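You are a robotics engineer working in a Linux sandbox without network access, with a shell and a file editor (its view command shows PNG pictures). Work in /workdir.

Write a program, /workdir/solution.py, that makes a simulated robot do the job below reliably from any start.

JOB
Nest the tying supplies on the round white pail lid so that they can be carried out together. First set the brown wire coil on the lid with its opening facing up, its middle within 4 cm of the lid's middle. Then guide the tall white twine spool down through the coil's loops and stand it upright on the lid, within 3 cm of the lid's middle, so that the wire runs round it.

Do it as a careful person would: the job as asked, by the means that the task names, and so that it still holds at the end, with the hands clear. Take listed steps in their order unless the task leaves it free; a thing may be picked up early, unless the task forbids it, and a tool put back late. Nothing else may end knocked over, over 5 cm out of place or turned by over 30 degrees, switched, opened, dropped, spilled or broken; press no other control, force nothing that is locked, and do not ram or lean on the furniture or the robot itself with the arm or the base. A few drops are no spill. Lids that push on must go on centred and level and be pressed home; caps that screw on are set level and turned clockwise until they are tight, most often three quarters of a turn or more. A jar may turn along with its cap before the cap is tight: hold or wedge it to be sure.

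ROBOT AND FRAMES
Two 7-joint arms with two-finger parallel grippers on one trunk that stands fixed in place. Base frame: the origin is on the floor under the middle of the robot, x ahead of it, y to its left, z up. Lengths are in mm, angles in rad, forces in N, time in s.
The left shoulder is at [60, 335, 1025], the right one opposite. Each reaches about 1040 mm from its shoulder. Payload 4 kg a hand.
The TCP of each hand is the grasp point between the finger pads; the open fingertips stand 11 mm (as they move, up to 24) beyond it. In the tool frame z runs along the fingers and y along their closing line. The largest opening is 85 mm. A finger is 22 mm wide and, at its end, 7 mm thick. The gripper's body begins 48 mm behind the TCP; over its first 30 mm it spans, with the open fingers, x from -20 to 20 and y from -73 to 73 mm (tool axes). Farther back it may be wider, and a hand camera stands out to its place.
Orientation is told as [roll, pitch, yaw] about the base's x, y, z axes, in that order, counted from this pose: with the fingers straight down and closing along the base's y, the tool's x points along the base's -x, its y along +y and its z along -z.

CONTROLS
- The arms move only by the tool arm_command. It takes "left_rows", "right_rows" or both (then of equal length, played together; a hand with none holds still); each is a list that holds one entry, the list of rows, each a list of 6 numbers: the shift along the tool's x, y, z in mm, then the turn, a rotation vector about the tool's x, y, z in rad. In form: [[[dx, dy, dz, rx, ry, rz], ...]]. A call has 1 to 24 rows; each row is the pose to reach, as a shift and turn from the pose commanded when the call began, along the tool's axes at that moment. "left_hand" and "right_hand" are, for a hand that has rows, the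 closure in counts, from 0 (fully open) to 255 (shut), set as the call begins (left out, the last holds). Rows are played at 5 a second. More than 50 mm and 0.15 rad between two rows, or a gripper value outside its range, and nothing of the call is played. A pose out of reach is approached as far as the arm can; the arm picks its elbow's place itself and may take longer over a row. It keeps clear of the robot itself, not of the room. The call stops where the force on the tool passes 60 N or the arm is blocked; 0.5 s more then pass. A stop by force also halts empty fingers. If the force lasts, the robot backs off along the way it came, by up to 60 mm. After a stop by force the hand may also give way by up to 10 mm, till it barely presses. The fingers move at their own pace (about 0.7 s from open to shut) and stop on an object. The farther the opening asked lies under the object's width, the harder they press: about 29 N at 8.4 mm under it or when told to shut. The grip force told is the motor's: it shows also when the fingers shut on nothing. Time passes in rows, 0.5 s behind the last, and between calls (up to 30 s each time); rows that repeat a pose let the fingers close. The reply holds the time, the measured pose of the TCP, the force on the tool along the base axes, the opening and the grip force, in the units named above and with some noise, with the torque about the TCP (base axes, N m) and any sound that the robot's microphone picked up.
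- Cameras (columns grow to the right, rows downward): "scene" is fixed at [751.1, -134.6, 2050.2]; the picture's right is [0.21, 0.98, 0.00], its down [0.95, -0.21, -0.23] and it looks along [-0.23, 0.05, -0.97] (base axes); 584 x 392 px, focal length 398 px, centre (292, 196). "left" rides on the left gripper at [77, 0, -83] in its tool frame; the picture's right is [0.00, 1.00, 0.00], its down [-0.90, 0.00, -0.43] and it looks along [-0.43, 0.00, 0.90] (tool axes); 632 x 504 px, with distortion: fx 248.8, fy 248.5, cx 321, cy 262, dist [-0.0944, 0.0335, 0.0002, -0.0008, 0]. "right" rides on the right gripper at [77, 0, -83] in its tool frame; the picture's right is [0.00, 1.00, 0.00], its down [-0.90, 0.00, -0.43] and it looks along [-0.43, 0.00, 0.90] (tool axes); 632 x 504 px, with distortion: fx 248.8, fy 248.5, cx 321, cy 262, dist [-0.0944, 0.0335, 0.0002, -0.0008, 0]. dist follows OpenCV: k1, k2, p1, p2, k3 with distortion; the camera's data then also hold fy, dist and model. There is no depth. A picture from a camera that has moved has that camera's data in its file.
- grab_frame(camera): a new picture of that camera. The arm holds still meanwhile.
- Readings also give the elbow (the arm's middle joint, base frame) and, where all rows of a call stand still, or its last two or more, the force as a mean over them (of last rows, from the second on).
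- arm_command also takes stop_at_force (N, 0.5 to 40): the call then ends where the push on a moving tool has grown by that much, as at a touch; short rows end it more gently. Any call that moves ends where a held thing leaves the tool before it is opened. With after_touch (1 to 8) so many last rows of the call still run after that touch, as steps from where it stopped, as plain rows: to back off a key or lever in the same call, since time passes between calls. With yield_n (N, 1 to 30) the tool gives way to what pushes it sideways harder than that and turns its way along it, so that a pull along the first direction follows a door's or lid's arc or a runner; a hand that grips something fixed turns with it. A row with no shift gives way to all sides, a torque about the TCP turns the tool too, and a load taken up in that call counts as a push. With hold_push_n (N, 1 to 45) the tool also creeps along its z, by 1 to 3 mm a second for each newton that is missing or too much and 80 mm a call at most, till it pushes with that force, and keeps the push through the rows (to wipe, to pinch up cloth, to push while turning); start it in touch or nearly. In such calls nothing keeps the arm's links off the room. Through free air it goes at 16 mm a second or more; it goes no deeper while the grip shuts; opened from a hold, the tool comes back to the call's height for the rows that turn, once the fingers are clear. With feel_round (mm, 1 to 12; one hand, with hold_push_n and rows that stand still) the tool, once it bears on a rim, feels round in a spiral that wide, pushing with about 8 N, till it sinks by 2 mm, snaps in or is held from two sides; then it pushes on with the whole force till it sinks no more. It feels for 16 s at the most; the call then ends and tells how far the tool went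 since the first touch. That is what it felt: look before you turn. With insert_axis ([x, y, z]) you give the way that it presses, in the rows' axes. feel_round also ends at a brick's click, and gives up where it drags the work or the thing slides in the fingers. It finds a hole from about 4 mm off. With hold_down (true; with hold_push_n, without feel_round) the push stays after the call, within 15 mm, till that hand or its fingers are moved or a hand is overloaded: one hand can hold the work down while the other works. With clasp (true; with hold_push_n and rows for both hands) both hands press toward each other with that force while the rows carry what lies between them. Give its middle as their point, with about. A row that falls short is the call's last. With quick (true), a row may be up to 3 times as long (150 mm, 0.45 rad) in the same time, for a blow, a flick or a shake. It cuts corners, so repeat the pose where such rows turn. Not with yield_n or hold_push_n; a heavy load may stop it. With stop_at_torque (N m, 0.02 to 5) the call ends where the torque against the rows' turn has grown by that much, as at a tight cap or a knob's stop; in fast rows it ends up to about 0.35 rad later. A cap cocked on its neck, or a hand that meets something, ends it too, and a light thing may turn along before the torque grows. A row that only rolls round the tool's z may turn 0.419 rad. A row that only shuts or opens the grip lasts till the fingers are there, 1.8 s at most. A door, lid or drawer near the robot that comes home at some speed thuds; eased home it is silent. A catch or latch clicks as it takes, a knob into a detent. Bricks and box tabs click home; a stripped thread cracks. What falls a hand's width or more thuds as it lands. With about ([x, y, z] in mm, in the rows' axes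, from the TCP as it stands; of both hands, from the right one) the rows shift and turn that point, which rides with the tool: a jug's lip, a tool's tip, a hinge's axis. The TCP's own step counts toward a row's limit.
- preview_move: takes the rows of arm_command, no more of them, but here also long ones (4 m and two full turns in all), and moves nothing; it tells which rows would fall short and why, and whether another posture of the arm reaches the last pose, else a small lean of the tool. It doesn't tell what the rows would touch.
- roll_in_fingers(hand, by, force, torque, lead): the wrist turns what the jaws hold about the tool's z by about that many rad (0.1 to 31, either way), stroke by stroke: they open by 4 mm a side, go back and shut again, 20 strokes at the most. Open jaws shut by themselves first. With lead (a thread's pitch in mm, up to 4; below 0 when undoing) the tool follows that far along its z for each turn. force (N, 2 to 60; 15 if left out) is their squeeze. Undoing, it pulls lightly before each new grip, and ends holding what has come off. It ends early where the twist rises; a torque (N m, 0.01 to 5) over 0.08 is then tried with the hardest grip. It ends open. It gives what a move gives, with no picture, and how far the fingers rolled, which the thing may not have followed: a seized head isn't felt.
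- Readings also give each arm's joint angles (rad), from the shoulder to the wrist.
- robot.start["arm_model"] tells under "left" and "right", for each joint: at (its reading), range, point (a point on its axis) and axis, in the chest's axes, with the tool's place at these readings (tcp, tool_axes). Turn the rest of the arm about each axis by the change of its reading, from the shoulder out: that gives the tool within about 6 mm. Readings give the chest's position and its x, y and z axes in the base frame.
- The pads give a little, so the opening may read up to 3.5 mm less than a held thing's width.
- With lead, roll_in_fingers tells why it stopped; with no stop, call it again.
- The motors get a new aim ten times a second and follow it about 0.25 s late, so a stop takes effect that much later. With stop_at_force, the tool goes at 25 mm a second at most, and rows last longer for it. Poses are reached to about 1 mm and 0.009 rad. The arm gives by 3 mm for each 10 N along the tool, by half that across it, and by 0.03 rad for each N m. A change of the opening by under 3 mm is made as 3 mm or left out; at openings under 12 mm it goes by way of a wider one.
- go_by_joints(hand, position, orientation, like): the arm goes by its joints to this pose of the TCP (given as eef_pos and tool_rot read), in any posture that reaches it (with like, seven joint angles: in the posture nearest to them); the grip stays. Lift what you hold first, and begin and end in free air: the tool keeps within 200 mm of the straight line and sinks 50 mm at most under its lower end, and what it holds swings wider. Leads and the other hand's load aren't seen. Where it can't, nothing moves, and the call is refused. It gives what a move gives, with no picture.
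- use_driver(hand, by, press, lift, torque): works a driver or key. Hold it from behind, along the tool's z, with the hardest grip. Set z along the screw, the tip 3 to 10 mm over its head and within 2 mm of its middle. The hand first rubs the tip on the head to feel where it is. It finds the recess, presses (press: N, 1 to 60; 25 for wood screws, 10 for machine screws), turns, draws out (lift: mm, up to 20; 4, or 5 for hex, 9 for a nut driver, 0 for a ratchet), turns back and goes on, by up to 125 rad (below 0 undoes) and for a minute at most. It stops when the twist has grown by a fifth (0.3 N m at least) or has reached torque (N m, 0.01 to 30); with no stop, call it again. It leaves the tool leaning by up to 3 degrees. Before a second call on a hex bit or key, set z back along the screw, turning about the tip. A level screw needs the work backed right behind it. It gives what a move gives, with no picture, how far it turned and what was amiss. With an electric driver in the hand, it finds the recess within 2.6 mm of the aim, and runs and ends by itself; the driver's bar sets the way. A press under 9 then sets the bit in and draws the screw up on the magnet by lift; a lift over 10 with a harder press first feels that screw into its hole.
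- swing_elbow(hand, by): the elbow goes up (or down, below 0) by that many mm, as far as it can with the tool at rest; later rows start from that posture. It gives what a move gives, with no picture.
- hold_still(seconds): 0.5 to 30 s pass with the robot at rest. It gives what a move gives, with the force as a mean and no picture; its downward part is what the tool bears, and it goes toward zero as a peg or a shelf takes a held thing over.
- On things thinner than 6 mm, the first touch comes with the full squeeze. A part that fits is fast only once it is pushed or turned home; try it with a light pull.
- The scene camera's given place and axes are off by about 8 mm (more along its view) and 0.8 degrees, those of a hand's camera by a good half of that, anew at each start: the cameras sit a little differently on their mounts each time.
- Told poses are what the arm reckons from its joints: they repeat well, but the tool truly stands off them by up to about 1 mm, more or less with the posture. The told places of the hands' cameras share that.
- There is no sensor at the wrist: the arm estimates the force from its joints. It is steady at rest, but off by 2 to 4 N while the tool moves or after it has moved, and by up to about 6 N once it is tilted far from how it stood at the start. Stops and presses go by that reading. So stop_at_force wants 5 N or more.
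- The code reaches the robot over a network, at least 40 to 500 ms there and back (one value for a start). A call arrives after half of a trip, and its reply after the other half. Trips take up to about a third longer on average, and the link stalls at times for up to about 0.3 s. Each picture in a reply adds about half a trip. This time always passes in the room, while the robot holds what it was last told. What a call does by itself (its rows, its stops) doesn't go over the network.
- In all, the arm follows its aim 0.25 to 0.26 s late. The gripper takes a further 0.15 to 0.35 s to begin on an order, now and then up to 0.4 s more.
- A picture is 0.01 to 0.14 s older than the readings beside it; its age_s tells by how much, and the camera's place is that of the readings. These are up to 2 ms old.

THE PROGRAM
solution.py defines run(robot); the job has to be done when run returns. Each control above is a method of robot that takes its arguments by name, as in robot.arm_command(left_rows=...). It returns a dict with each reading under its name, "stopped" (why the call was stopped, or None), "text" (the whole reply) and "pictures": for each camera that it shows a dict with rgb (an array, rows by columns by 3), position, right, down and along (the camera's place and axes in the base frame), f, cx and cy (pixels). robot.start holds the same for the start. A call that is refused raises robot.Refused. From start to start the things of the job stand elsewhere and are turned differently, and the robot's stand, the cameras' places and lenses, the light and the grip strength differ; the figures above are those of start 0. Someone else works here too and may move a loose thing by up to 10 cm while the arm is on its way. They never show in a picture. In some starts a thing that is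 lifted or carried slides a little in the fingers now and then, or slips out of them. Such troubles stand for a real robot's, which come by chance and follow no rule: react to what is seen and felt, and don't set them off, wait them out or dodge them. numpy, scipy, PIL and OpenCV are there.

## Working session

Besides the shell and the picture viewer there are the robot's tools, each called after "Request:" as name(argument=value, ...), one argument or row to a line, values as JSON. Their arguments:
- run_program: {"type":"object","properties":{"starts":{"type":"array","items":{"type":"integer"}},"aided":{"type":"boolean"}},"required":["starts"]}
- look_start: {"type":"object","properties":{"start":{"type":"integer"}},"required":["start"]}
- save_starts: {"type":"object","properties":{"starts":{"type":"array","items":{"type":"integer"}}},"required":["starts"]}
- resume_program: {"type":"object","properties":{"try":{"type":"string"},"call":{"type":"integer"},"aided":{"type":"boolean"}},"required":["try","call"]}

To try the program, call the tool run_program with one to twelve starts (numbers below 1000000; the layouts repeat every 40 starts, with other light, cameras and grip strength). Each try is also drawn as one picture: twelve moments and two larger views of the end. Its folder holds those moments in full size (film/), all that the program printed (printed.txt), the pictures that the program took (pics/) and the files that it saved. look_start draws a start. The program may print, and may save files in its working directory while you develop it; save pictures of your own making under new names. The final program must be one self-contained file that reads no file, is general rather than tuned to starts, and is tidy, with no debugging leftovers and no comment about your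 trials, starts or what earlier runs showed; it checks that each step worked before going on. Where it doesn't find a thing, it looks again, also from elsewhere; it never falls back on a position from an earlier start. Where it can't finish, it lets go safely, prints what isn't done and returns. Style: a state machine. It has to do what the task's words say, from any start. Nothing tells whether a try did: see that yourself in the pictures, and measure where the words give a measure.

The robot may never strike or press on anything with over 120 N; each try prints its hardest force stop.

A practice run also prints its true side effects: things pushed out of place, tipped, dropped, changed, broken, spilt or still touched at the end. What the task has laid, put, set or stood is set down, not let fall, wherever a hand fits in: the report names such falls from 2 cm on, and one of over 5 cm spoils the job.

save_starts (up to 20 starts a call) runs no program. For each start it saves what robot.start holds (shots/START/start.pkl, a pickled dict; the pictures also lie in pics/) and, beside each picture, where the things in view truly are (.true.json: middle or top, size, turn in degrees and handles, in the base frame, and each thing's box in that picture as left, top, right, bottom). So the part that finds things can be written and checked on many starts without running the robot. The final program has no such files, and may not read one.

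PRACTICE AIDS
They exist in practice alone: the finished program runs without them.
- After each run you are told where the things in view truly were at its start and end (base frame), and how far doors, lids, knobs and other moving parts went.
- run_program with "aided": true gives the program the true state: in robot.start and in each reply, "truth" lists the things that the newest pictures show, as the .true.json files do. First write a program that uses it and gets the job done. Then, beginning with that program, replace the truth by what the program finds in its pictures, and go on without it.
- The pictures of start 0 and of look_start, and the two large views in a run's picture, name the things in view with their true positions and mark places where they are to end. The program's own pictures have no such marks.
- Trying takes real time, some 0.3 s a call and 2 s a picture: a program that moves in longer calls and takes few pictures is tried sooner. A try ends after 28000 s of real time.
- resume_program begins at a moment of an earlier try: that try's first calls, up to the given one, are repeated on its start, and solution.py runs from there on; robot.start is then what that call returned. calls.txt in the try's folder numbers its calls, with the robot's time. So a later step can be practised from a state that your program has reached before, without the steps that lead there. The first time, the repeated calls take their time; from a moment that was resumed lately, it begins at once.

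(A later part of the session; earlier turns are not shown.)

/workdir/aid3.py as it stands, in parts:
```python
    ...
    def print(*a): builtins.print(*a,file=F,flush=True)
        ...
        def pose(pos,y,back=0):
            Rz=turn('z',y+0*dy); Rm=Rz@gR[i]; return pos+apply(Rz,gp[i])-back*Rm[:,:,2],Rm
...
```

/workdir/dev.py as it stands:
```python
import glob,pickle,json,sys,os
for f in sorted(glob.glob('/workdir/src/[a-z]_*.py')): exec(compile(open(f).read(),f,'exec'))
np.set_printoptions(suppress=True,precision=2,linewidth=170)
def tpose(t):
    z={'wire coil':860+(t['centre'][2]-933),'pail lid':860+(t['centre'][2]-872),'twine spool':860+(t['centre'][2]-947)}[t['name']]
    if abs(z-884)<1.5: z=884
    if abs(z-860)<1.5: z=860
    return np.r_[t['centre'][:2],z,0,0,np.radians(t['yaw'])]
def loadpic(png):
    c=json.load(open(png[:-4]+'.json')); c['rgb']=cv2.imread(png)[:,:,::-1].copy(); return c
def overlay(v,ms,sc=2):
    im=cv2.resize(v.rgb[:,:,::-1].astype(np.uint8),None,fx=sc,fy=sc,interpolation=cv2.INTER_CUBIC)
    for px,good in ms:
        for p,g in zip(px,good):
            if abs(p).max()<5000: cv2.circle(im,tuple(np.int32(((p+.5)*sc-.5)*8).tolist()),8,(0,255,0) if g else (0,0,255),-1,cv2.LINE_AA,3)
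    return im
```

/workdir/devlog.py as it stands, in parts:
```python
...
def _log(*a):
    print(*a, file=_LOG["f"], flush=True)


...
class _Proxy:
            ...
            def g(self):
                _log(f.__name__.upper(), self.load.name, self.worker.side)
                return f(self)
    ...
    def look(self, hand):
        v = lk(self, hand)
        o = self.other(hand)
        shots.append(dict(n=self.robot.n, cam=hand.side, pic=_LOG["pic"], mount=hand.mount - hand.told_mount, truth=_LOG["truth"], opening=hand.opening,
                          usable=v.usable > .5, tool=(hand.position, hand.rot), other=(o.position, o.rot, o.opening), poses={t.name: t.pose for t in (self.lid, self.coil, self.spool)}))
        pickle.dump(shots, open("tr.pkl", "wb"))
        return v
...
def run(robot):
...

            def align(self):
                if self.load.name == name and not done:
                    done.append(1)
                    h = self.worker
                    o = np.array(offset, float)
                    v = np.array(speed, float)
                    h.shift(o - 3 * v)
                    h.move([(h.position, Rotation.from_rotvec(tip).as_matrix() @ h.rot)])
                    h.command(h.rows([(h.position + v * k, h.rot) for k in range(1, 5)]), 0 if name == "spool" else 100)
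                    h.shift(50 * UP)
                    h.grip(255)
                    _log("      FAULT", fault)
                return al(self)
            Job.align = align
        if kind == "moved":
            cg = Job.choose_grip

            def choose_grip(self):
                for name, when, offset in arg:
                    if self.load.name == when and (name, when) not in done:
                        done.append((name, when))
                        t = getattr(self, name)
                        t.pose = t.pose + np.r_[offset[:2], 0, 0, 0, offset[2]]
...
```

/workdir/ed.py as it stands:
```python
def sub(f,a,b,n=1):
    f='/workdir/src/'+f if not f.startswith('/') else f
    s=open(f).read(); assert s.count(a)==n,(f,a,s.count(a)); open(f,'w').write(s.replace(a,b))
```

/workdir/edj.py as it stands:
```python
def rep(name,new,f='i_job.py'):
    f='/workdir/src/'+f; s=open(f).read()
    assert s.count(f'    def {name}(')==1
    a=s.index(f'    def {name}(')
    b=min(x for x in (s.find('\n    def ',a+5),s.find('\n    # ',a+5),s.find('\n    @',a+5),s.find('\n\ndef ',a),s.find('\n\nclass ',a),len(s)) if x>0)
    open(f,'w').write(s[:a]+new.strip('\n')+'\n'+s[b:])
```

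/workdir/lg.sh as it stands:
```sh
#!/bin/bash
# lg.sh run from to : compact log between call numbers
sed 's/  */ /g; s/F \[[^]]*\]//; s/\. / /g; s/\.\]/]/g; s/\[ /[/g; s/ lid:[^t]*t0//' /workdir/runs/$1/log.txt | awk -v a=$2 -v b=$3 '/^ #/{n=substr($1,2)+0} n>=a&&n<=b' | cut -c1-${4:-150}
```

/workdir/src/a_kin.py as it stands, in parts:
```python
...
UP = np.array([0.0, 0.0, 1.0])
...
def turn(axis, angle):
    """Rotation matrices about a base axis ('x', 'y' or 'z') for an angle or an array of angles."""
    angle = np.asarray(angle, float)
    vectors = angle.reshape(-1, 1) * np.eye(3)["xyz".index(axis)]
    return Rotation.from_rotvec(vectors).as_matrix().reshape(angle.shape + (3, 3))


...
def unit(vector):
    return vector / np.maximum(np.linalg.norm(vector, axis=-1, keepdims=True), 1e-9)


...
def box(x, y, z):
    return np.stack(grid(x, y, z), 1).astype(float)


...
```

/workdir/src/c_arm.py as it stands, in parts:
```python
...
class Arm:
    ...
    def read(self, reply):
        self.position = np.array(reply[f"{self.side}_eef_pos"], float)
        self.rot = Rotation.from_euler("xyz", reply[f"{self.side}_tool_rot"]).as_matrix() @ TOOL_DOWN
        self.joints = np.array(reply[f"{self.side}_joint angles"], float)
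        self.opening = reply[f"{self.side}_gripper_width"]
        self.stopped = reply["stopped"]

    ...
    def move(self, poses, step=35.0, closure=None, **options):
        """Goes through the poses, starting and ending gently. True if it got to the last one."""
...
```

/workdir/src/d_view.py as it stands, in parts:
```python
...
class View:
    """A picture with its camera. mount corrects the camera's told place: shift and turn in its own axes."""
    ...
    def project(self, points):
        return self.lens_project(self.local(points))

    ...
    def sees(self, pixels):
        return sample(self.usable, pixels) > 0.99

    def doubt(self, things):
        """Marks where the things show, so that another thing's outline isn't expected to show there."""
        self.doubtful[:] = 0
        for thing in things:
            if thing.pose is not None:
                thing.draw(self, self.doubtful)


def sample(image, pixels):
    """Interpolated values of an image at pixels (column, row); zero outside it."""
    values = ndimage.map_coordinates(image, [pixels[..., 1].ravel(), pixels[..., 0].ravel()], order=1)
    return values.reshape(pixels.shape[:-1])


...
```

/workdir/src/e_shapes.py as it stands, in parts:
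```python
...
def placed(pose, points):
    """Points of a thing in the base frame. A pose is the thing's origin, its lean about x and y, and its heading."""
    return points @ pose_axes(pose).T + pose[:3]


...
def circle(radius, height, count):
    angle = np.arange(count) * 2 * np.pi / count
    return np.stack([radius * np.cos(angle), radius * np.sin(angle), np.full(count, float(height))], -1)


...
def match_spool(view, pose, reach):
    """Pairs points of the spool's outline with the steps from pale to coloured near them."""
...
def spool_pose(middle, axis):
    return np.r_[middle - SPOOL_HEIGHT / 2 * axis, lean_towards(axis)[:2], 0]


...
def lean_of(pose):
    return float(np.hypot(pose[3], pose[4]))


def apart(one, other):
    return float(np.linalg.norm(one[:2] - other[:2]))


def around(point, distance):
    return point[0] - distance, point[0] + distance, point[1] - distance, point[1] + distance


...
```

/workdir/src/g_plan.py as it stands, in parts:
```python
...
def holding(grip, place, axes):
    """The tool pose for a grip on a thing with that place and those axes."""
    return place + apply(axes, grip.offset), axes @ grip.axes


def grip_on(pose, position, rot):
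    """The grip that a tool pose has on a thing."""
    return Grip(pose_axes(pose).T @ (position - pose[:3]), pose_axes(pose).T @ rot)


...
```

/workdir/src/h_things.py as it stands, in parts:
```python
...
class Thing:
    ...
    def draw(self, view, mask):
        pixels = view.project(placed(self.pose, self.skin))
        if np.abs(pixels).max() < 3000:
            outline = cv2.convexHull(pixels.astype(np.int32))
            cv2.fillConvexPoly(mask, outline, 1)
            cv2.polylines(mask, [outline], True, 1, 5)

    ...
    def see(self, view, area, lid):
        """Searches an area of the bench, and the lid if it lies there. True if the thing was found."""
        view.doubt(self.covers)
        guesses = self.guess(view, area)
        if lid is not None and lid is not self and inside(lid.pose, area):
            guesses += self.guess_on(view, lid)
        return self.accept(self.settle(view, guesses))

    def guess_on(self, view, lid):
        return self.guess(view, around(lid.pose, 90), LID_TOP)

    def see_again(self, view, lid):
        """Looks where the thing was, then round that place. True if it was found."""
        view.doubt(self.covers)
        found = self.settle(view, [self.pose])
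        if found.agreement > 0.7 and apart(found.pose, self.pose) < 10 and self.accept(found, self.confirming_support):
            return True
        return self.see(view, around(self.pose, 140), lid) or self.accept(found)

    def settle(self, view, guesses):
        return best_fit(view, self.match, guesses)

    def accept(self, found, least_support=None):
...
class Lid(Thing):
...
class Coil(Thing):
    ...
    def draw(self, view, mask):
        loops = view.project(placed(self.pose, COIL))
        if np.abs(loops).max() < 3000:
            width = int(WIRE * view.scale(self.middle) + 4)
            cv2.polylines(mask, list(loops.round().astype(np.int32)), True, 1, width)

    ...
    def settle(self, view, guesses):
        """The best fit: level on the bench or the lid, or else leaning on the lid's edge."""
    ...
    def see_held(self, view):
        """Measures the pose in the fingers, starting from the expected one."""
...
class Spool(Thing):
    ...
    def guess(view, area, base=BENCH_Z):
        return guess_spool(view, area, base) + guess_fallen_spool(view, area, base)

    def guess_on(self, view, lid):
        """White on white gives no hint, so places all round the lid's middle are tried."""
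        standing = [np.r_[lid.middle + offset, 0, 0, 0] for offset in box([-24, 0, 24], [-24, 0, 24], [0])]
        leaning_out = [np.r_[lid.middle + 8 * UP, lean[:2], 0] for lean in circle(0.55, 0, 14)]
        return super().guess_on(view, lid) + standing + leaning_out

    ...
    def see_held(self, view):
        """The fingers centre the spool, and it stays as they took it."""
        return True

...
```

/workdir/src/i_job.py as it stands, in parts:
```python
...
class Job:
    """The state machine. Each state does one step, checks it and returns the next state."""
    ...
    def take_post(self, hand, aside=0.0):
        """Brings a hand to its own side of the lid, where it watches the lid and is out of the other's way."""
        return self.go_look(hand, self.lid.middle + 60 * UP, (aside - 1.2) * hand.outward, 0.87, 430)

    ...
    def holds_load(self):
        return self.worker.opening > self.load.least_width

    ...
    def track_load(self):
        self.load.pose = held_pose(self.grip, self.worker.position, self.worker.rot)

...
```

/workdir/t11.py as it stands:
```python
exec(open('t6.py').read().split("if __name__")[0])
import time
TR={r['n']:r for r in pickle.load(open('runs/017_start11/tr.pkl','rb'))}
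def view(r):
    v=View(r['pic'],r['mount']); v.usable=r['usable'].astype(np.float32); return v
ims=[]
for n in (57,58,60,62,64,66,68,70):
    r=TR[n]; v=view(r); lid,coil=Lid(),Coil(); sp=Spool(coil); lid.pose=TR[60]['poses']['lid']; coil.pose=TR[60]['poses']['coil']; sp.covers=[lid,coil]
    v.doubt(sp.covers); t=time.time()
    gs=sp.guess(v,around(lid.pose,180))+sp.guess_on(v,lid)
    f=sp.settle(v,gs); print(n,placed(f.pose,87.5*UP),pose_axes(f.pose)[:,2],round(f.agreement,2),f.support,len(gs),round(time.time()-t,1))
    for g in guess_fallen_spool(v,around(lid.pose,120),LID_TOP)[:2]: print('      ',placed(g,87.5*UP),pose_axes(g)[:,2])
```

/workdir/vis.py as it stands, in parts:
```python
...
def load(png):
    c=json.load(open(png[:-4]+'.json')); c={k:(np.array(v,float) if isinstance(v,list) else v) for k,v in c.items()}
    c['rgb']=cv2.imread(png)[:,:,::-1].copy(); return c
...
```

```bash
cd /workdir && ./lg.sh 018_start17 30 136 135 | grep -v "go_by\|plan (\|see lid\|see coil\|^FIND\|^CHOOSE" | sed 's/coil:\[[^]]*\] y[-0-9]* t[0-9]* //'
```

```text
 #30 arm_c left t97 [457.4 395.3 1095.9] w 85.3  
 #31 look left spool:[515 380 947] y78 t0
 see spool (514,380,860 l0 h-0) a0.91 s82 
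 #32 arm_c left t99 [485.4 387.8 1044.5] w 85.3  
 #33 look left spool:[515 380 947] y78 t0
 see spool (513,380,860 l0 h-0) a0.89 s80 
 #34 arm_c left t101 [483.3 387.4 1044.1] w 85.3  
 #35 arm_c left t104 [513.8 379.6 991.9] w 85.3  
PICK_UP spool left
 #36 arm_c left t107 [513.7 380 992.3] w 80.0  
 #37 arm_c left t108 [512.8 379.9 1019.9] w 80.0  
CARRY spool left
 #38 look right spool:[514 380 976] y78 t0
 #39 arm_c left t112 [478.5 162 1024.7] w 73.9  
RECOVER spool left
 #40 arm_c left t114 [478.4 162 1024.7] w 73.9  
 #41 arm_c left t115 [478.4 161 1024.8] w 73.9  stopped in row 2 (left hand): the force on the tool changed by as much as w 
 #42 arm_c left t117 [478.5 161.3 1024.9] w 85.3  
 #43 arm_c left t120 [419 176.4 1129 ] w 85.3  
CHECK spool left
 #45 look right spool:[478 170 948] y81 t0
 #46 look right spool:[478 170 948] y81 t0
 see spool (478,172,860 l0 h0) a0.81 s69 
 #47 look left spool:[478 170 948] y81 t0
 see spool (479,169,860 l0 h0) a0.97 s73 
 #49 look left spool:[478 170 948] y81 t0
 see spool (479,170,860 l0 h0) a1.00 s90 
APPROACH spool left
 #51 arm_c left t143 [426.7 199.9 1096.4] w 85.3  
 #52 look left spool:[478 170 948] y81 t0
 see spool (477,170,860 l0 h0) a1.00 s90 
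 #53 arm_c left t146 [451.8 184.6 1044 ] w 85.3  
 #54 look left spool:[478 170 948] y81 t0
 see spool (477,170,860 l0 h0) a0.92 s83 
 #55 arm_c left t150 [477.9 170.3 992.9] w 85.3  
PICK_UP spool left
 #56 arm_c left t152 [477.8 170.2 993 ] w 80.0  
 #57 arm_c left t154 [477.3 170.2 1020.6] w 80.0  
CARRY spool left
 #58 look right spool:[478 170 975] y81 t0
 #59 arm_c left t155 [476.4 164.5 1019.7] w 80.0  
 #60 arm_c left t158 [476.5 164.2 1143.3] w 0.0  stopped in row 7 (left hand): the held thing left the tool; the commanded p ['heard: t
RECOVER spool left
 #61 arm_c left t160 [476.7 164.4 1143.3] w 0.0  
 #62 arm_c left t162 [476.7 164.4 1143.3] w 85.3  
 #63 arm_c left t165 [425.1 194.6 1247.2] w 85.3  
CHECK spool left
 #65 look right spool:[478 167 948] y85 t0
 #67 look left spool:[478 167 948] y85 t0
 see spool (479,167,860 l0 h-0) a0.99 s89 
APPROACH spool left
 #69 arm_c left t185 [426.6 196.9 1095.4] w 85.3  
 #70 look left spool:[478 167 948] y85 t0
 see spool (477,167,860 l0 h-0) a0.99 s89 
 #71 arm_c left t188 [451.6 181.8 1044.1] w 85.3  
 #72 look left spool:[478 167 948] y85 t0
 see spool (477,167,860 l0 h-0) a0.92 s83 
 #73 arm_c left t192 [476.7 167.6 992.7] w 85.3  
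PICK_UP spool left
 #74 arm_c left t194 [476.7 167.6 992.6] w 79.5  
 #75 arm_c left t196 [476.7 167.6 1020.3] w 79.5  
CARRY spool left
 #76 look right spool:[478 167 975] y85 t0
 #77 arm_c left t198 [476.6 164.5 1020.3] w 79.5  
 #78 arm_c left t201 [475.8 163.3 1201.2] w 79.2  
 #79 arm_c left t204 [440.6 -60 1200.8] w 78.9  
ALIGN spool left
 #80 arm_c left t205 [440.5 -58.7 1140.9] w 78.9  
 #81 arm_c left t207 [440.1 -59 1141.4] w 78.9  
 #82 arm_c left t209 [440.2 -59 1141.2] w 85.3  ['heard: thud']
 #83 arm_c left t211 [440.1 -58.6 1191.4] w 85.3  
 #84 arm_c left t213 [440.1 -58.5 1190.9] w 0.0  
 FAULT ('drop', 'spool', (0, 0, -60), (0, 0, 0), (0, 0.3, 0))
RECOVER spool left
 #85 arm_c left t215 [440.1 -58.6 1190.9] w 0.0  
 #86 arm_c left t217 [440.1 -58.5 1191 ] w 85.3  
 #87 arm_c left t220 [420.4 -28.6 1305.7] w 85.3  
CHECK spool left
 #89 look right spool:[407 -55 971] y89 t0
 #91 look left spool:[407 -55 971] y89 t0
 see spool (408,-56,884 l0 h0) a1.00 s74 
APPROACH spool left
 #93 arm_c left t243 [377.5 -3.4 1119.1] w 85.3  
 #94 look left spool:[407 -55 971] y89 t0
 see spool (401,-54,884 l0 h0) a1.00 s32 NO
 see spool (410,-62,884 l0 h0) a1.00 s43 NO
 see spool (401,-54,884 l0 h0) a1.00 s32 NO
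BACK_OFF spool left
 #95 arm_c left t247 [377.3 -3.4 1119.7] w 85.3  
 #96 arm_c left t250 [348 49.2 1224.1] w 85.3  
 #98 look left spool:[407 -55 971] y89 t0
 see spool (408,-56,884 l0 h-0) a1.00 s74 
APPROACH spool left
 #100 arm_c left t259 [365.2 -12.6 1120 ] w 85.3  
 #101 look left spool:[407 -55 971] y89 t0
 see spool (406,-55,884 l0 h-0) a1.00 s53 
 #102 arm_c left t262 [385.4 -33.9 1068.2] w 85.3  
 #103 look left spool:[407 -55 971] y89 t0
 see spool (406,-55,884 l0 h-0) a1.00 s53 
 #104 arm_c left t266 [405.9 -54.3 1016.8] w 85.3  
PICK_UP spool left
 #105 arm_c left t268 [406 -54.3 1017.1] w 79.2  
 #106 arm_c left t269 [406.1 -54.4 1019.7] w 79.2  
CARRY spool left
 #107 look right spool:[407 -55 974] y89 t0
 #108 arm_c left t271 [406.2 -54.5 1019.7] w 79.2  
 #109 arm_c left t273 [406.1 -54.9 1118.7] w 61.2  stopped in row 6 (left hand): the held thing left the tool; the commanded p 
RECOVER spool left
 #110 arm_c left t274 [406.1 -55 1118.5] w 0.0  
 #111 arm_c left t277 [406.1 -55 1118.4] w 85.3  
 #112 arm_c left t280 [363.3 -12.9 1222.5] w 85.3  
CHECK spool left
 #114 look right spool:[407 -54 971] y90 t0
 #116 look left spool:[407 -54 971] y90 t0
 see spool (408,-55,884 l0 h-0) a1.00 s74 
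APPROACH spool left
 #118 arm_c left t302 [365.7 -11.7 1119.7] w 85.3  
 #119 look left spool:[407 -54 971] y90 t0
 see spool (406,-54,884 l0 h-0) a1.00 s45 
 #120 arm_c left t304 [385.2 -32.8 1068.1] w 85.3  
 #121 look left spool:[407 -54 971] y90 t0
 see spool (406,-54,884 l0 h-0) a1.00 s61 
 #122 arm_c left t308 [405.2 -53.9 1017 ] w 85.3  
PICK_UP spool left
 #123 arm_c left t310 [405.3 -53.8 1017.3] w 79.2  
 #124 arm_c left t312 [405.1 -53.5 1019.1] w 79.2  
CARRY spool left
 #125 look right spool:[406 -55 974] y90 t1
 #126 arm_c left t314 [405.4 -53.7 1019.9] w 79.2  
 #127 arm_c left t317 [404.4 -52.9 1202.3] w 79.2  
 #128 arm_c left t318 [440.9 -59.8 1200 ] w 79.2  
ALIGN spool left
 #129 look right spool:[442 -60 1155] y90 t1
SET_DOWN spool left
 #130 arm_c left t326 [439.4 -60 1043.1] w 79.2  
 #131 arm_c left t329 [440 -60.2 1017.1] w 79.2  stopped in row 10 (left hand): the force on the tool changed by as much as 
 #132 arm_c left t331 [440 -60.3 1017.1] w 85.3  
 #133 arm_c left t334 [398.2 -17.6 1121.2] w 85.3  
CHECK spool left
 #135 look right spool:[443 -60 971] y90 t0
 #136 look right spool:[443 -60 971] y90 t0
 see spool (444,-56,884 l0 h-0) a0.93 s54 
```

```bash
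cd /workdir && ./lg.sh 018_start9 30 232 135 | grep -v "go_by\|plan (\|see lid\|^FIND\|^CHOOSE\|^APPR\|^SET_D\|^ALIGN" | awk '/look/ {sub(/ y[-0-9]* t/," t"); sub(/ y[-0-9]* t/," t")} {print}' | grep -v "arm_c.* w 8[45]\.[0-9]  *$" | cut -c1-100 | head -150
```

```text
 #31 look left coil:[480 20 957] t0 spool:[615 436 947] t0
 see coil (481,18,884 l0 h-64) a0.96 s125 
 #33 look left coil:[480 20 957] t0 spool:[615 436 947] t0
 see spool (618,438,860 l0 h-0) a0.86 s77 
 #36 look left coil:[480 20 957] t0 spool:[615 436 947] t0
 see spool (614,438,860 l0 h0) a0.73 s66 
 #38 look left coil:[480 20 957] t0 spool:[615 436 947] t0
 see spool (614,437,860 l0 h0) a0.67 s60 
PICK_UP spool left
 #41 arm_c left t107 [614.1 436.5 991.7] w 79.2  
 #42 arm_c left t109 [614.5 436.6 1019.6] w 76.8  
RECOVER spool left
 #43 arm_c left t111 [614.5 436.6 1019.6] w 76.8  
 #44 arm_c left t112 [614.4 436.6 1019.6] w 76.8  stopped in row 3 (left hand): the force on the too
CHECK spool left
 #49 look right coil:[480 20 957] t0 spool:[614 438 948] t0
 see coil (480,20,884 l0 h-64) a0.87 s145 
 #50 look right coil:[480 20 957] t0 spool:[614 438 948] t0
 see spool (615,438,860 l0 h-0) a0.79 s48 
 #51 look left coil:[480 20 957] t0 spool:[614 438 948] t0
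 see spool (615,439,860 l0 h-0) a0.88 s14 NO
 see spool (753,481,901 l98 h0) a0.75 s23 NO
 see spool (615,439,860 l0 h-0) a0.88 s14 NO
 #53 look left coil:[480 20 957] t0 spool:[614 438 948] t0
 see spool (618,439,860 l0 h0) a0.86 s77 
 #56 look left coil:[480 20 957] t0 spool:[614 438 948] t0
 see spool (614,438,860 l0 h0) a0.76 s68 
 #58 look left coil:[480 20 957] t0 spool:[614 438 948] t0
 see spool (613,438,860 l0 h0) a0.67 s60 
PICK_UP spool left
 #60 arm_c left t156 [613.9 438.3 992.3] w 78.8  
 #61 arm_c left t157 [614.1 438.1 1019.8] w 78.8  
CARRY spool left
 #62 look right coil:[480 20 957] t0 spool:[614 438 975] t0
 #63 arm_c left t160 [548.1 235.5 1018.4] w 78.8  
 #64 arm_c left t163 [548.7 235 1201.3] w 78.8  
 #65 arm_c left t166 [478.3 16.8 1199.5] w 78.8  
 #66 arm_c left t169 [479.1 317.6 1049.4] w 78.8  
 #67 arm_c left t171 [479.4 316.2 1049.5] w 78.8  
 #70 arm_c left t177 [479.7 316.8 1099.6] w 0.0  
 FAULT ('drop', 'spool', (0, 300, -150), (0, 0, 0), (0.6, 0, 0))
RECOVER spool left
 #71 arm_c left t178 [479.7 316.8 1099.6] w 0.0  
CHECK spool left
 #75 look right coil:[498 288 933] t0 spool:[534 251 900] t87
 see coil (473,41,897 l10 h84) a0.20 s30 NO
 see coil (462,25,885 l9 h121) a0.12 s18 NO
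 #76 look left coil:[498 288 933] t0 spool:[534 251 900] t87
 see coil (453,98,883 l6 h-67) a0.12 s16 NO
 see coil (467,56,916 l22 h-70) a0.13 s19 NO
 #78 look left coil:[498 288 933] t0 spool:[534 251 900] t87
 see spool (544,339,899 l86 h0) a0.82 s87 
 #80 look right coil:[498 288 933] t0 spool:[534 251 900] t87
 see coil (450,49,854 l8 h-71) a0.21 s18 NO
 #82 look right coil:[498 288 933] t0 spool:[534 251 900] t87
 see coil (477,2,909 l13 h-104) a0.17 s23 NO
 #84 look left coil:[498 288 933] t0 spool:[534 251 900] t87
 see coil (500,289,860 l0 h-73) a0.99 s148 
 #88 look left coil:[498 288 933] t0 spool:[534 251 900] t87
 see coil (499,289,860 l0 h-73) a0.91 s60 
 #90 look left coil:[498 288 933] t0 spool:[534 251 900] t87
 see coil (500,288,860 l0 h-73) a0.90 s28 
 #91 arm_c left t250 [426.9 286 976 ] w 52.0  
 #92 arm_c left t254 [421.8 265.1 907.1] w 52.0  
PICK_UP coil left
 #93 arm_c left t256 [421.8 265.4 907.3] w 4.8  
 #94 arm_c left t258 [421.7 265.3 970.9] w 4.8  
CARRY coil left
 #95 look right coil:[500 288 995] t1 spool:[534 251 900] t87
 #96 arm_c left t261 [392.8 11.1 969.7] w 4.8  
 #97 look right coil:[473 27 995] t8 spool:[507 230 899] t87
 see coil (469,37,923 l9 h-74) a0.93 s100 
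 #98 arm_c left t266 [391.5 13.8 970.4] w 4.8  
 #99 look right coil:[472 29 995] t9 spool:[507 230 899] t87
 see coil (467,40,924 l9 h-74) a0.94 s102 
 #100 arm_c left t267 [391.4 13.7 957.2] w 4.8  
 #101 arm_c left t269 [391.6 13.6 947.6] w 4.8  stopped in row 5 (left hand): the force on the tool 
 #102 arm_c left t270 [391.8 13.7 944.7] w 4.8  stopped in row 4 (left hand): the force on the tool 
 #103 arm_c left t272 [392.2 13.9 944.5] w 52.0  
 #104 arm_c left t275 [396.8 46.4 1060 ] w 52.0  
 #105 arm_c left t276 [357.6 68.4 1150.5] w 52.0  
CHECK coil left
 #108 look right coil:[441 21 962] t22 spool:[507 229 899] t90
 see coil (464,35,895 l21 h-76) a0.84 s102 
 #109 look left coil:[441 21 962] t22 spool:[507 229 899] t90
 see coil (465,34,896 l22 h-76) a0.98 s156 
 #111 look left coil:[441 21 962] t22 spool:[507 229 899] t90
 see spool (508,317,903 l89 h-0) a0.85 s78 
 #113 look right coil:[441 21 962] t22 spool:[507 229 899] t90
 see coil (487,36,884 l0 h92) a0.35 s50 NO
 #115 look right coil:[441 21 962] t22 spool:[507 229 899] t90
 see coil (463,47,886 l21 h-75) a0.77 s80 
 #119 look left coil:[441 21 962] t22 spool:[507 229 899] t90
 see coil (465,35,896 l21 h-76) a0.92 s72 
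 #121 look left coil:[441 21 962] t22 spool:[507 229 899] t90
 see coil (464,35,896 l22 h-76) a0.98 s63 
 #122 arm_c left t330 [359.8 9.6 981.8] w 52.0  
 #123 arm_c left t334 [375.7 10 910.7] w 52.0  
PICK_UP coil left
 #124 arm_c left t336 [375.5 10.3 911.2] w 4.8  
 #125 arm_c left t339 [385.6 15.4 971.3] w 4.8  
CARRY coil left
 #126 look right coil:[465 30 995] t4 spool:[508 229 900] t90
 #127 arm_c left t341 [404.4 45.6 971 ] w 4.8  
 #128 look right coil:[485 37 994] t6 spool:[546 232 900] t88
 see coil (485,45,922 l7 h-92) a0.93 s109 
 #129 arm_c left t346 [403.9 45.3 959.3] w 4.8  
 #130 arm_c left t348 [404 45.4 945.3] w 4.8  stopped in row 7 (left hand): the force on the tool ch
 #131 arm_c left t349 [404.7 45.6 944.3] w 4.8  stopped in row 4 (left hand): the force on the tool 
 #132 arm_c left t351 [404.4 45.9 943.6] w 52.0  
 #133 arm_c left t353 [423 61.4 1061.2] w 52.0  
 #134 arm_c left t355 [383.8 83.2 1150.8] w 52.0  
CHECK coil left
 #137 look right coil:[466 37 945] t9 spool:[543 233 900] t87
 see coil (477,39,873 l8 h-87) a0.78 s103 
 #138 look left coil:[466 37 945] t9 spool:[543 233 900] t87
 see coil (478,38,874 l9 h-87) a0.99 s143 
 #140 look left coil:[466 37 945] t9 spool:[543 233 900] t87
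 see spool (515,316,901 l87 h-0) a0.85 s84 
 #142 look right coil:[466 37 945] t9 spool:[543 233 900] t87
 see coil (477,39,872 l8 h-87) a0.80 s81 
 #146 look right coil:[466 37 945] t9 spool:[543 233 900] t87
 see coil (477,39,874 l8 h-87) a0.93 s84 
 #148 look right coil:[466 37 945] t9 spool:[543 233 900] t87
 see coil (476,40,874 l8 h-88) a0.97 s67 
 #149 arm_c right t407 [391.8 36.6 981.8] w 52.0  
 #150 arm_c right t411 [388.8 36.2 910 ] w 52.0  
PICK_UP coil right
 #151 arm_c right t413 [388.8 36.2 909.8] w 4.8  
 #152 arm_c right t415 [395.5 36.3 971.9] w 4.8  
CARRY coil right
 #153 look left coil:[477 37 993] t1 spool:[543 233 900] t87
 #154 arm_c right t416 [420.8 44.6 970.8] w 4.8  
 #155 look left coil:[502 45 994] t1 spool:[558 239 900] t87
 see coil (502,45,923 l1 h-88) a0.99 s107 
 #156 arm_c right t418 [420.8 48.3 971.1] w 4.8  
 #157 look left coil:[502 48 994] t1 spool:[558 239 900] t87
 see coil (502,49,923 l1 h-88) a0.98 s105 
 #158 arm_c right t419 [421.3 47.6 958.9] w 4.8  
 #159 arm_c right t422 [421.3 48.6 932.9] w 4.8  stopped in row 10 (right hand): the force on the to
 #160 arm_c right t424 [421.3 47.8 932.8] w 52.0  
 #161 arm_c right t426 [439.6 47.8 1051.7] w 52.0  
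 #162 arm_c right t428 [402 15.8 1150 ] w 52.0  
CHECK coil right
 #165 look left coil:[502 50 957] t0 spool:[569 244 900] t87
 see coil (503,48,884 l0 h-88) a0.98 s151 
 #167 look left coil:[502 50 957] t0 spool:[569 244 900] t87
 see spool (533,324,899 l86 h0) a0.80 s85 
 plan None
 plan None
```

```bash
cd /workdir && python3 - <<'E'
import glob,re
for f in sorted(glob.glob('runs/01[3-8]_*/log.txt')):
    L=open(f).read().split('\n'); out=[]
    for i,l in enumerate(L):
        if l.startswith('ALIGN coil'):
            j=i+1; leans=[]
            while j<len(L) and L[j].startswith(' '):
                m=re.search(r'see coil \(.* l(\d+) h',L[j])
                if m: leans.append(int(m[1]))
                j+=1
            k=next((x for x in range(j,len(L)) if 'look' in L[x] and 'coil:' in L[x]),None)
            out.append((leans,re.search(r'coil:\[[^]]*\] y\S+ t\d+',L[k])[0] if k else None))
    if any(max(o[0] or [0])>2 for o in out): print(f,out)
E
./lg.sh 018_start9 95 109 150 | grep -v "plan ("; grep -n "lid" runs/018_start9/log.txt | sed -n '/#9[57] \|#108\|#128\|#137/p' | sed 's/  */ /g' | cut -c1-130;  ./lg.sh 017_start14 44 52 150 | grep look
```

```text
runs/013_start27/log.txt [([3], 'coil:[414. -33. 957.] y-68 t0')]
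runs/013_start53/log.txt [([4], 'coil:[433. 197. 957.] y-86 t0')]
runs/014_start15/log.txt [([5, 5], 'coil:[453. 238. 957.] y-82 t0')]
runs/015_start0/log.txt [([3], 'coil:[650.  16. 957.] y67 t0')]
runs/015_start53/log.txt [([4], 'coil:[432. 196. 957.] y-86 t0')]
runs/016_start2/log.txt [([3], 'coil:[560.   7. 957.] y-114 t0')]
runs/016_start27/log.txt [([5], 'coil:[415. -33. 957.] y-68 t0')]
runs/017_start9/log.txt [([4], 'coil:[479.  17. 957.] y-64 t0')]
runs/018_start17/log.txt [([4], 'coil:[439. -58. 957.] y-81 t0')]
runs/018_start9/log.txt [([3, 4], 'coil:[480.  20. 957.] y-64 t0'), ([9, 9], 'coil:[441.  21. 962.] y-75 t22'), ([7], 'coil:[466.  37. 945.] y-87 t9'), ([1, 1], 'coil:[502.  50. 957.] y-88 t0')]
 #95 look right coil:[500 288 995] y-73 t1 spool:[534 251 900] y-7 t87
 see lid (470,34,860 l0 h0) a1.00 s90 
 #96 arm_c left t261 [392.8 11.1 969.7] w 4.8  
ALIGN coil left
 #97 look right coil:[473 27 995] y-74 t8 spool:[507 230 899] y1 t87
 see lid (470,34,860 l0 h0) a0.90 s57 
 see coil (469,37,923 l9 h-74) a0.93 s100 
 #98 arm_c left t266 [391.5 13.8 970.4] w 4.8  
 #99 look right coil:[472 29 995] y-74 t9 spool:[507 230 899] y1 t87
 see lid (470,34,860 l0 h0) a1.00 s62 
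 see coil (467,40,924 l9 h-74) a0.94 s102 
SET_DOWN coil left
 #100 arm_c left t267 [391.4 13.7 957.2] w 4.8  
 #101 arm_c left t269 [391.6 13.6 947.6] w 4.8  stopped in row 5 (left hand): the force on the tool changed by as much as w 
 #102 arm_c left t270 [391.8 13.7 944.7] w 4.8  stopped in row 4 (left hand): the force on the tool changed by as much as w 
 #103 arm_c left t272 [392.2 13.9 944.5] w 52.0  
 #104 arm_c left t275 [396.8 46.4 1060 ] w 52.0  
 #105 arm_c left t276 [357.6 68.4 1150.5] w 52.0  
 #106 arm_c left t278 [357.6 68.3 1150.2] w 85.2  
CHECK coil left
 #107 go_by left t283 [361.3 313.7 1126.1] w 85.2  
 #108 look right coil:[441 21 962] y-75 t22 spool:[507 229 899] y-1 t90
 see lid (485,42,860 l0 h0) a0.94 s66 
 see coil (464,35,895 l21 h-76) a0.84 s102 
 #109 look left coil:[441 21 962] y-75 t22 spool:[507 229 899] y-1 t90
 see lid (486,43,860 l0 h0) a0.89 s70 
 see coil (465,34,896 l22 h-76) a0.98 s156 
FIND_SPOOL coil left
172: #95 look right coil:[500. 288. 995.] y-73 t1 lid:[471. 36. 872.] y-150 t0 spool:[534. 251. 900.] y-7 t87
177: #97 look right coil:[473. 27. 995.] y-74 t8 lid:[471. 36. 872.] y-150 t0 spool:[507. 230. 899.] y1 t87
194: #108 look right coil:[441. 21. 962.] y-75 t22 lid:[485. 43. 872.] y-147 t0 spool:[507. 229. 899.] y-1 t90
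235: #128 look right coil:[485. 37. 994.] y-92 t6 lid:[485. 43. 872.] y-147 t0 spool:[546. 232. 900.] y2 t88
248: #137 look right coil:[466. 37. 945.] y-87 t9 lid:[502. 49. 872.] y-146 t0 spool:[543. 233. 900.] y16 t87
 #51 look right coil:[453 89 956] y-72 t0 spool:[450 148 971] y-159 t0
```

```bash
cd /workdir && cat > t14.py <<'E'
exec(open('dev.py').read())
import time
TR={r['n']:r for r in pickle.load(open('runs/018_start11/tr.pkl','rb'))}
def view(r):
    v=View(r['pic'],r['mount']); v.usable=r['usable'].astype(np.float32); return v
m=np.array([520,-105,964.]); tp=spool_pose(m,unit(m-[531,-53,896]))
ims=[]
for n in (54,56,59,64,68,72,75,79,82,84,89,93,95):
    r=TR[n]; v=view(r); lid,coil=Lid(),Coil(); sp=Spool(coil); lid.pose=r['poses']['lid']; coil.pose=r['poses']['coil']; sp.covers=[lid,coil]
    v.doubt(sp.covers); t=time.time()
    f=sp.settle(v,[tp]); g=sp.settle(v,sp.guess(v,around(tp,140))+sp.guess_on(v,lid))
    print(n,(placed(f.pose,87.5*UP)-m).round(),round(np.degrees(lean_of(f.pose))),round(f.agreement,2),f.support,'|',(placed(g.pose,87.5*UP)-m).round(),round(np.degrees(lean_of(g.pose))),round(g.agreement,2),g.support,round(time.time()-t,1))
    if n in (54,56,64,68,72,95):
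        o=[]
        for q in (f,g):
            p,fo,no,gd,se=match_spool(v,q.pose,3); o.append((v.project(placed(q.pose,p)),np.full(len(p),q is f)))
        ims.append(cv2.resize(overlay(v,o),None,fx=.5,fy=.5,interpolation=cv2.INTER_AREA))
cv2.imwrite('a.png',np.vstack([np.hstack(ims[:3]),np.hstack(ims[3:6])]))
E
python3 t14.py
```

```text
54 [-0. -1.  5.] 39 0.81 64 | [-84.  34.   7.] 0 1.0 39 1.4
56 [-13. -15.  20.] 33 0.85 57 | [-12. -14.  16.] 31 0.85 60 1.4
59 [-1. -3.  3.] 39 0.85 70 | [-1. -3.  3.] 39 0.85 70 1.4
64 [-1. -0.  5.] 37 0.85 73 | [ 0. -1.  5.] 33 0.85 70 1.4
68 [-1.  1.  6.] 38 0.85 67 | [ 23. -39.  -7.] 31 0.8 58 1.4
72 [4. 0. 2.] 41 0.85 53 | [-18. -13.  14.] 29 0.85 51 1.4
75 [-1.  0.  6.] 39 0.85 61 | [ 17. -22.  -4.] 28 0.79 57 1.4
79 [ 2. -1.  3.] 40 0.84 57 | [-18. -13.  16.] 27 0.8 47 1.3
82 [-1. -7.  3.] 36 0.85 66 | [-17. -10.   3.] 36 0.8 61 1.3
84 [ 4. -3.  2.] 39 0.85 75 | [ 3. -3.  2.] 39 0.85 74 1.3
89 [ 0. -1.  3.] 40 0.81 65 | [ 0. -1.  4.] 40 0.81 65 1.3
93 [ 0. -3.  7.] 38 0.85 65 | [-50.  -9. -17.] 0 1.0 38 1.3
95 [-4. -9.  9.] 36 0.72 56 | [-17. -12.  14.] 30 0.85 55 1.3
```

View /workdir/a.png

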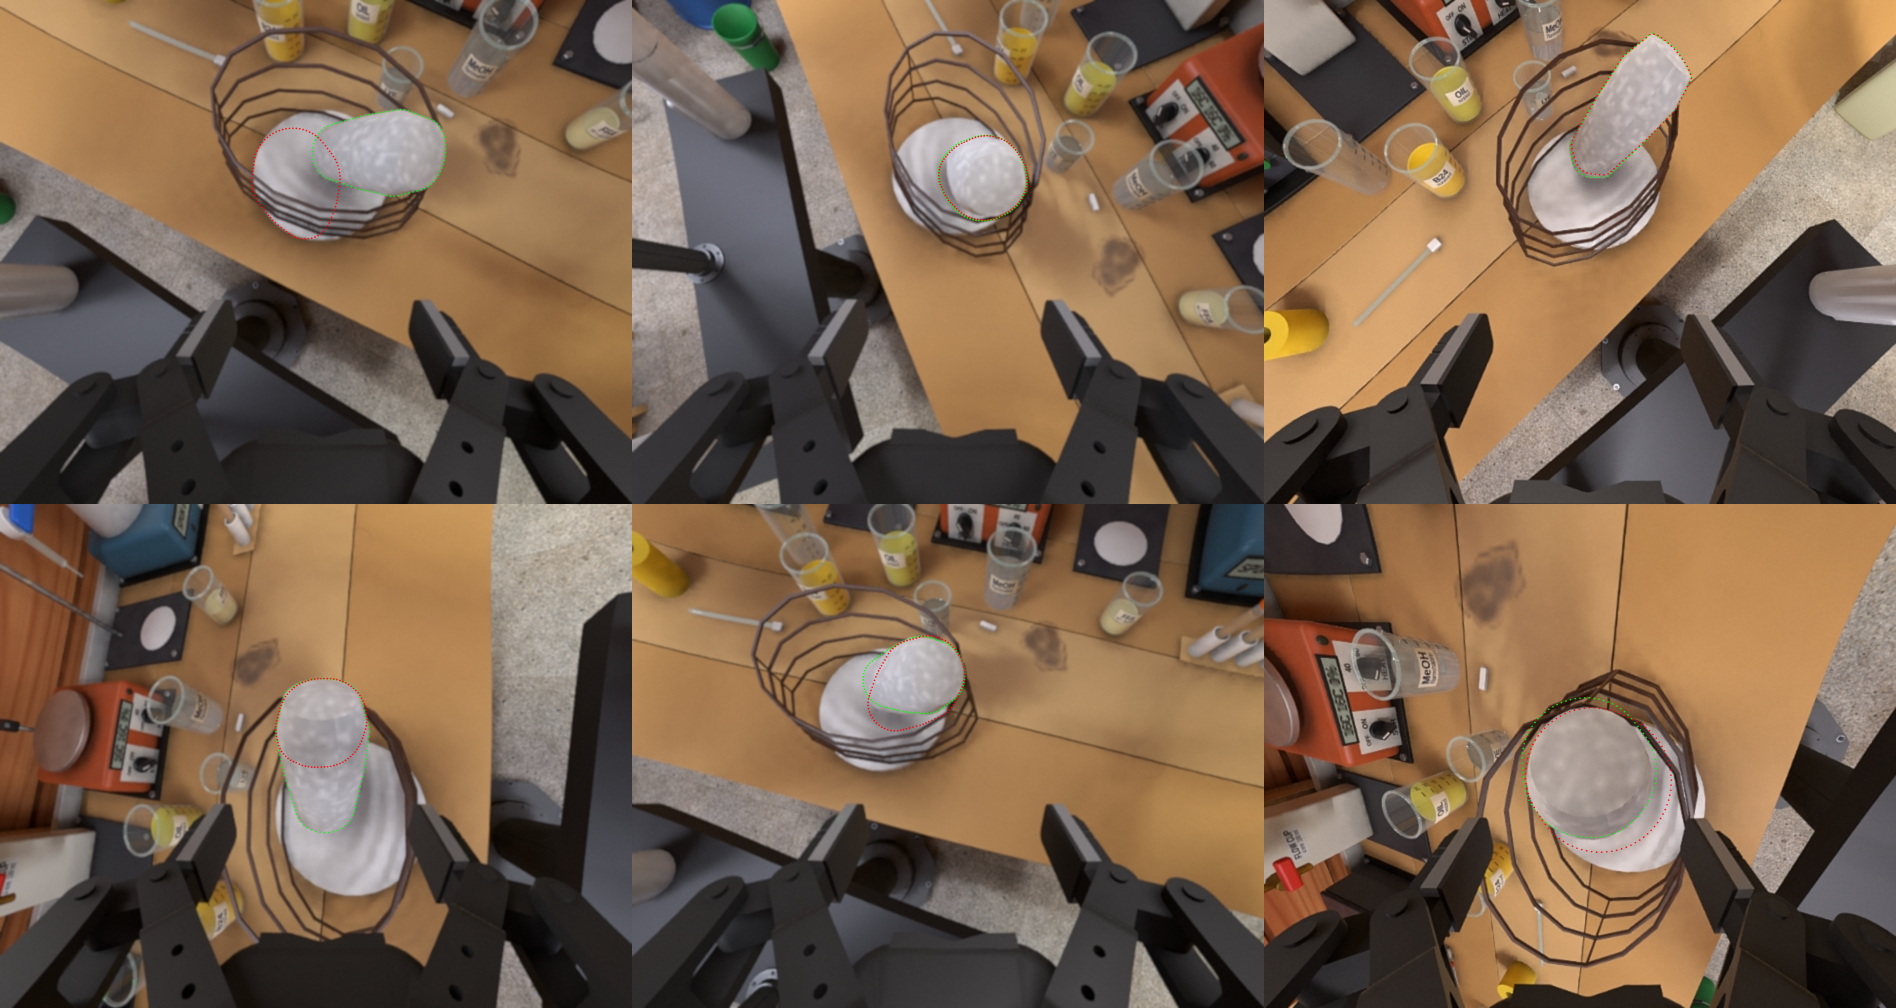

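```bash
cd /workdir && python3 - <<'E'
from ed import sub
from edj import rep
sub('h_things.py','''        standing = [np.r_[lid.middle + offset, 0, 0, 0] for offset in box([-24, 0, 24], [-24, 0, 24], [0])]
        leaning_out = [np.r_[lid.middle + 8 * UP, lean[:2], 0] for lean in circle(0.55, 0, 14)]
        return super().guess_on(view, lid) + standing + leaning_out''','''        feet = lid.middle + box([-24, 0, 24], [-24, 0, 24], [0])
        standing = [np.r_[foot, 0, 0, 0] for foot in feet]
        leaning_out = [np.r_[foot + 12 * UP, lean[:2], 0] for foot in feet[::2] for lean in circle(0.65, 0, 16)]
        return super().guess_on(view, lid) + standing + leaning_out''')
sub('h_things.py','''        """Searches an area of the bench, and the lid if it lies there. True if the thing was found."""
        view.doubt(self.covers)
        guesses = self.guess(view, area)
''','''        """Searches the last place, an area of the bench, and the lid if it lies there. True if the thing was found."""
        view.doubt(self.covers)
        guesses = [self.pose, *self.guess(view, area)]
''')
sub('h_things.py','''        return self.see(view, around(self.pose, 140), lid) or self.accept(found)''','''        return self.see(view, around(self.pose, 140), lid)''')
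rep('align','''
    def align(self):
        """Levels the load and centres it over the lid, as the other hand's camera sees both."""
        hand, load = self.worker, self.load
        for may_turn in (True, True, False, False, False, False):
            if not self.holds_load():
                break
            self.track_load()
            view = self.look(self.watcher)
            if not self.lid.see_again(view, None):
                self.take_post(self.watcher, aside=0.5)
                continue
            if load.see_held(view):
                self.grip = grip_on(load.pose, hand.position, hand.rot)
            centred, level = holding(self.grip, np.r_[self.lid.pose[:2], load.carry_z], turn("z", load.pose[5]))
            must_turn = may_turn and lean_of(load.pose) > 0.04
            if apart(centred, hand.position) < 3 and not must_turn:
                return self.set_down
            hand.move([(centred, level if must_turn else hand.rot)], step=15)
        return self.recover
''')
s=open('/workdir/devlog.py').read()
s=s.replace('''        if kind == "moved":''','''        if kind == "askew":
            pu = Job.pick_up

            def pick_up(self):
                if self.load.name == "coil" and not done:
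                    done.append(1)
                    h = self.worker
                    h.move([(h.position, h.rot @ Rotation.from_rotvec(arg[0]).as_matrix())], step=10)
                    _log("      FAULT", fault)
                return pu(self)
            Job.pick_up = pick_up
        if kind == "moved":''')
open('/workdir/devlog.py','w').write(s)
E
python3 t14.py; python3 t11.py | grep -v '^   '
```

```text
54 [-0. -1.  5.] 39 0.81 64 | [-36.  60.   3.] 46 0.85 48 2.9
56 [-13. -15.  20.] 33 0.85 57 | [-12. -10.  19.] 36 0.85 51 2.9
59 [-1. -3.  3.] 39 0.85 70 | [-1. -3.  3.] 39 0.85 70 2.9
64 [-1. -0.  5.] 37 0.85 73 | [-1. -0.  6.] 37 0.85 74 3.0
68 [-1.  1.  6.] 38 0.85 67 | [-1.  1.  6.] 38 0.85 67 2.9
72 [4. 0. 2.] 41 0.85 53 | [-18. -13.  15.] 29 0.85 51 2.9
75 [-1.  0.  6.] 39 0.85 61 | [ 17. -22.  -4.] 28 0.79 57 2.8
79 [ 2. -1.  3.] 40 0.84 57 | [-33.  54.  -4.] 47 0.85 51 2.8
82 [-1. -7.  3.] 36 0.85 66 | [ -5. -16.   7.] 33 0.85 61 2.9
84 [ 4. -3.  2.] 39 0.85 75 | [ 3. -4.  3.] 39 0.85 74 2.9
89 [ 0. -1.  3.] 40 0.81 65 | [ 0. -1.  4.] 40 0.81 65 2.8
93 [ 0. -3.  7.] 38 0.85 65 | [ -5. -18.  24.] 26 0.82 59 2.9
95 [-4. -9.  9.] 36 0.72 56 | [ -7. -13.   5.] 29 0.81 61 2.8
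57 [ 455.98 -148.79  979.51] [-0.23 -0.39  0.89] 0.85 42 111 2.8
58 [ 524.01 -181.1   925.3 ] [-0.23  0.89  0.39] 0.77 69 111 2.8
60 [ 507.14 -125.73  934.17] [ 0.21 -0.98  0.03] 0.85 53 111 2.8
62 [481.02 -86.63 971.15] [-0.35 -0.47  0.81] 0.85 42 111 2.9
64 [421.03 -91.82 971.5 ] [-0. -0.  1.] 1.0 43 111 2.9
66 [442.42  13.42 971.26] [-0.45  0.43  0.79] 0.85 61 111 2.7
68 [ 515.38 -125.9   922.86] [ 0.11 -0.96  0.28] 0.83 54 111 2.9
70 [ 519.2  -165.31  923.33] [-0.09  0.95  0.3 ] 0.72 56 111 3.0
```

```bash
cd /workdir && cat > t15.py <<'E'
# phantom test: look for the spool on the lid in pictures where it is not there / true support where it is
exec(open('dev.py').read())
import sys
from multiprocessing import Pool
MODE=sys.argv[1]
_m=match_spool
def work(d):
    out=[]
    for r in pickle.load(open(d,'rb')):
        P=r['poses']; T=r['truth']
        if not all(k in T for k in ('coil','lid')) or abs(T['coil']['centre'][2]-957)>2 or r['opening']<84 or r['other'][2]<84: continue
        v=View(r['pic'],r['mount']); v.usable=r['usable'].astype(np.float32)
        if not v.sees(v.project(P['lid'][None,:3]))[0] or np.linalg.norm(v.position-P['lid'][:3])>620: continue
        L,C=Lid(),Coil(); S=Spool(C); L.covers=[C,S]; C.covers=[S]; S.covers=[L,C]
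        L.pose=tpose(T['lid']); C.pose=tpose(T['coil']); S.pose=tpose(T['spool']) if 'spool' in T else None
        if not L.see_again(v,None) or not C.see_again(v,L): continue
        on=S.pose is not None and apart(S.pose,L.pose)<60
        if S.pose is not None and not on and apart(S.pose,L.pose)<260: continue
        if on and T['spool']['tilt']>3: continue
        v.doubt(S.covers)
        m=np.zeros_like(v.usable)
        if 'l' in MODE:
            px=v.project(placed(L.pose,np.r_[L.skin,L.skin*[1,1,0]])); cv2.polylines(m,[cv2.convexHull(px.round().astype(np.int32))],True,1,4)
        if 'c' in MODE: C.draw(v,m)
        def ms(view,pose,reach):
            p,f,n,g,s=_m(view,pose,reach); return p,f,n,g&(sample(m,f)<.5),s
        globals()['match_spool']=ms
        f=S.settle(v,[S.pose] if on else S.guess_on(v,L))
        out.append((on,int(f.support),round(f.agreement,2)))
    return out
if __name__=='__main__':
    R=sum(Pool(8).map(work,sorted(glob.glob('runs/01[5678]_*/tr.pkl'))),[])
    print(MODE,'true',sorted(s for o,s,a in R if o)[:30]); print(MODE,'phantom',sorted((s for o,s,a in R if not o and a>.55),reverse=True)[:30],len(R))
E
nproc; for m in n l lc; do OMP_NUM_THREADS=1 python3 t15.py $m; done
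```

```text
2
n true [32, 43, 46, 47, 48, 49, 49, 50, 50, 51, 52, 52, 54, 54, 54, 54, 54, 55, 55, 55, 55, 56, 56, 56, 56, 56, 56, 56, 57, 57]
n phantom [60, 60, 59, 58, 57, 57, 56, 56, 56, 56, 55, 55, 55, 55, 55, 55, 54, 53, 53, 53, 53, 53, 52, 52, 51, 51, 51, 50, 50, 49] 146
l true [36, 37, 43, 43, 45, 46, 46, 47, 48, 50, 50, 51, 51, 52, 52, 52, 53, 53, 54, 54, 54, 54, 55, 55, 55, 55, 55, 56, 56, 56]
l phantom [47, 46, 45, 45, 44, 43, 43, 43, 42, 42, 42, 42, 42, 42, 42, 42, 41, 41, 41, 41, 41, 41, 40, 40, 40, 40, 40, 39, 39, 39] 146
lc true [21, 23, 23, 23, 24, 24, 26, 26, 27, 27, 28, 28, 28, 28, 28, 29, 29, 30, 30, 30, 30, 30, 31, 31, 31, 31, 32, 32, 32, 33]
lc phantom [26, 25, 22, 21, 20, 20, 20, 19, 19, 19, 19, 19, 18, 18, 18, 18, 18, 17, 17, 16, 16, 16, 16, 15, 15, 15, 15, 15, 15, 15] 146
```

```bash
cd /workdir && python3 - <<'E'
from ed import sub
sub('h_things.py','''        feet = lid.middle + box([-24, 0, 24], [-24, 0, 24], [0])
        standing = [np.r_[foot, 0, 0, 0] for foot in feet]
        leaning_out = [np.r_[foot + 12 * UP, lean[:2], 0] for foot in feet[::2] for lean in circle(0.65, 0, 16)]
''','''        standing = [np.r_[lid.middle + offset, 0, 0, 0] for offset in box([-24, 0, 24], [-24, 0, 24], [0])]
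        leaning_out = [np.r_[lid.middle + 12 * UP, lean[:2], 0] for lean in circle(0.62, 0, 16)]
''')
E
sed -i 's/Pool(8)/Pool(2)/' t15.py; for m in n l; do OMP_NUM_THREADS=1 python3 t15.py $m; done
```

```text
n true [32, 43, 46, 47, 48, 49, 49, 50, 50, 51, 52, 52, 54, 54, 54, 54, 54, 55, 55, 55, 55, 56, 56, 56, 56, 56, 56, 56, 57, 57]
n phantom [55, 55, 54, 53, 51, 49, 48, 48, 46, 46, 46, 45, 45, 45, 45, 44, 44, 44, 44, 44, 44, 44, 44, 43, 43, 43, 43, 43, 42, 42] 146
l true [36, 37, 43, 43, 45, 46, 46, 47, 48, 50, 50, 51, 51, 52, 52, 52, 53, 53, 54, 54, 54, 54, 55, 55, 55, 55, 55, 56, 56, 56]
l phantom [46, 43, 42, 41, 41, 41, 40, 40, 40, 40, 39, 39, 39, 39, 39, 39, 39, 39, 38, 38, 38, 38, 38, 38, 37, 37, 36, 36, 36, 36] 146
```

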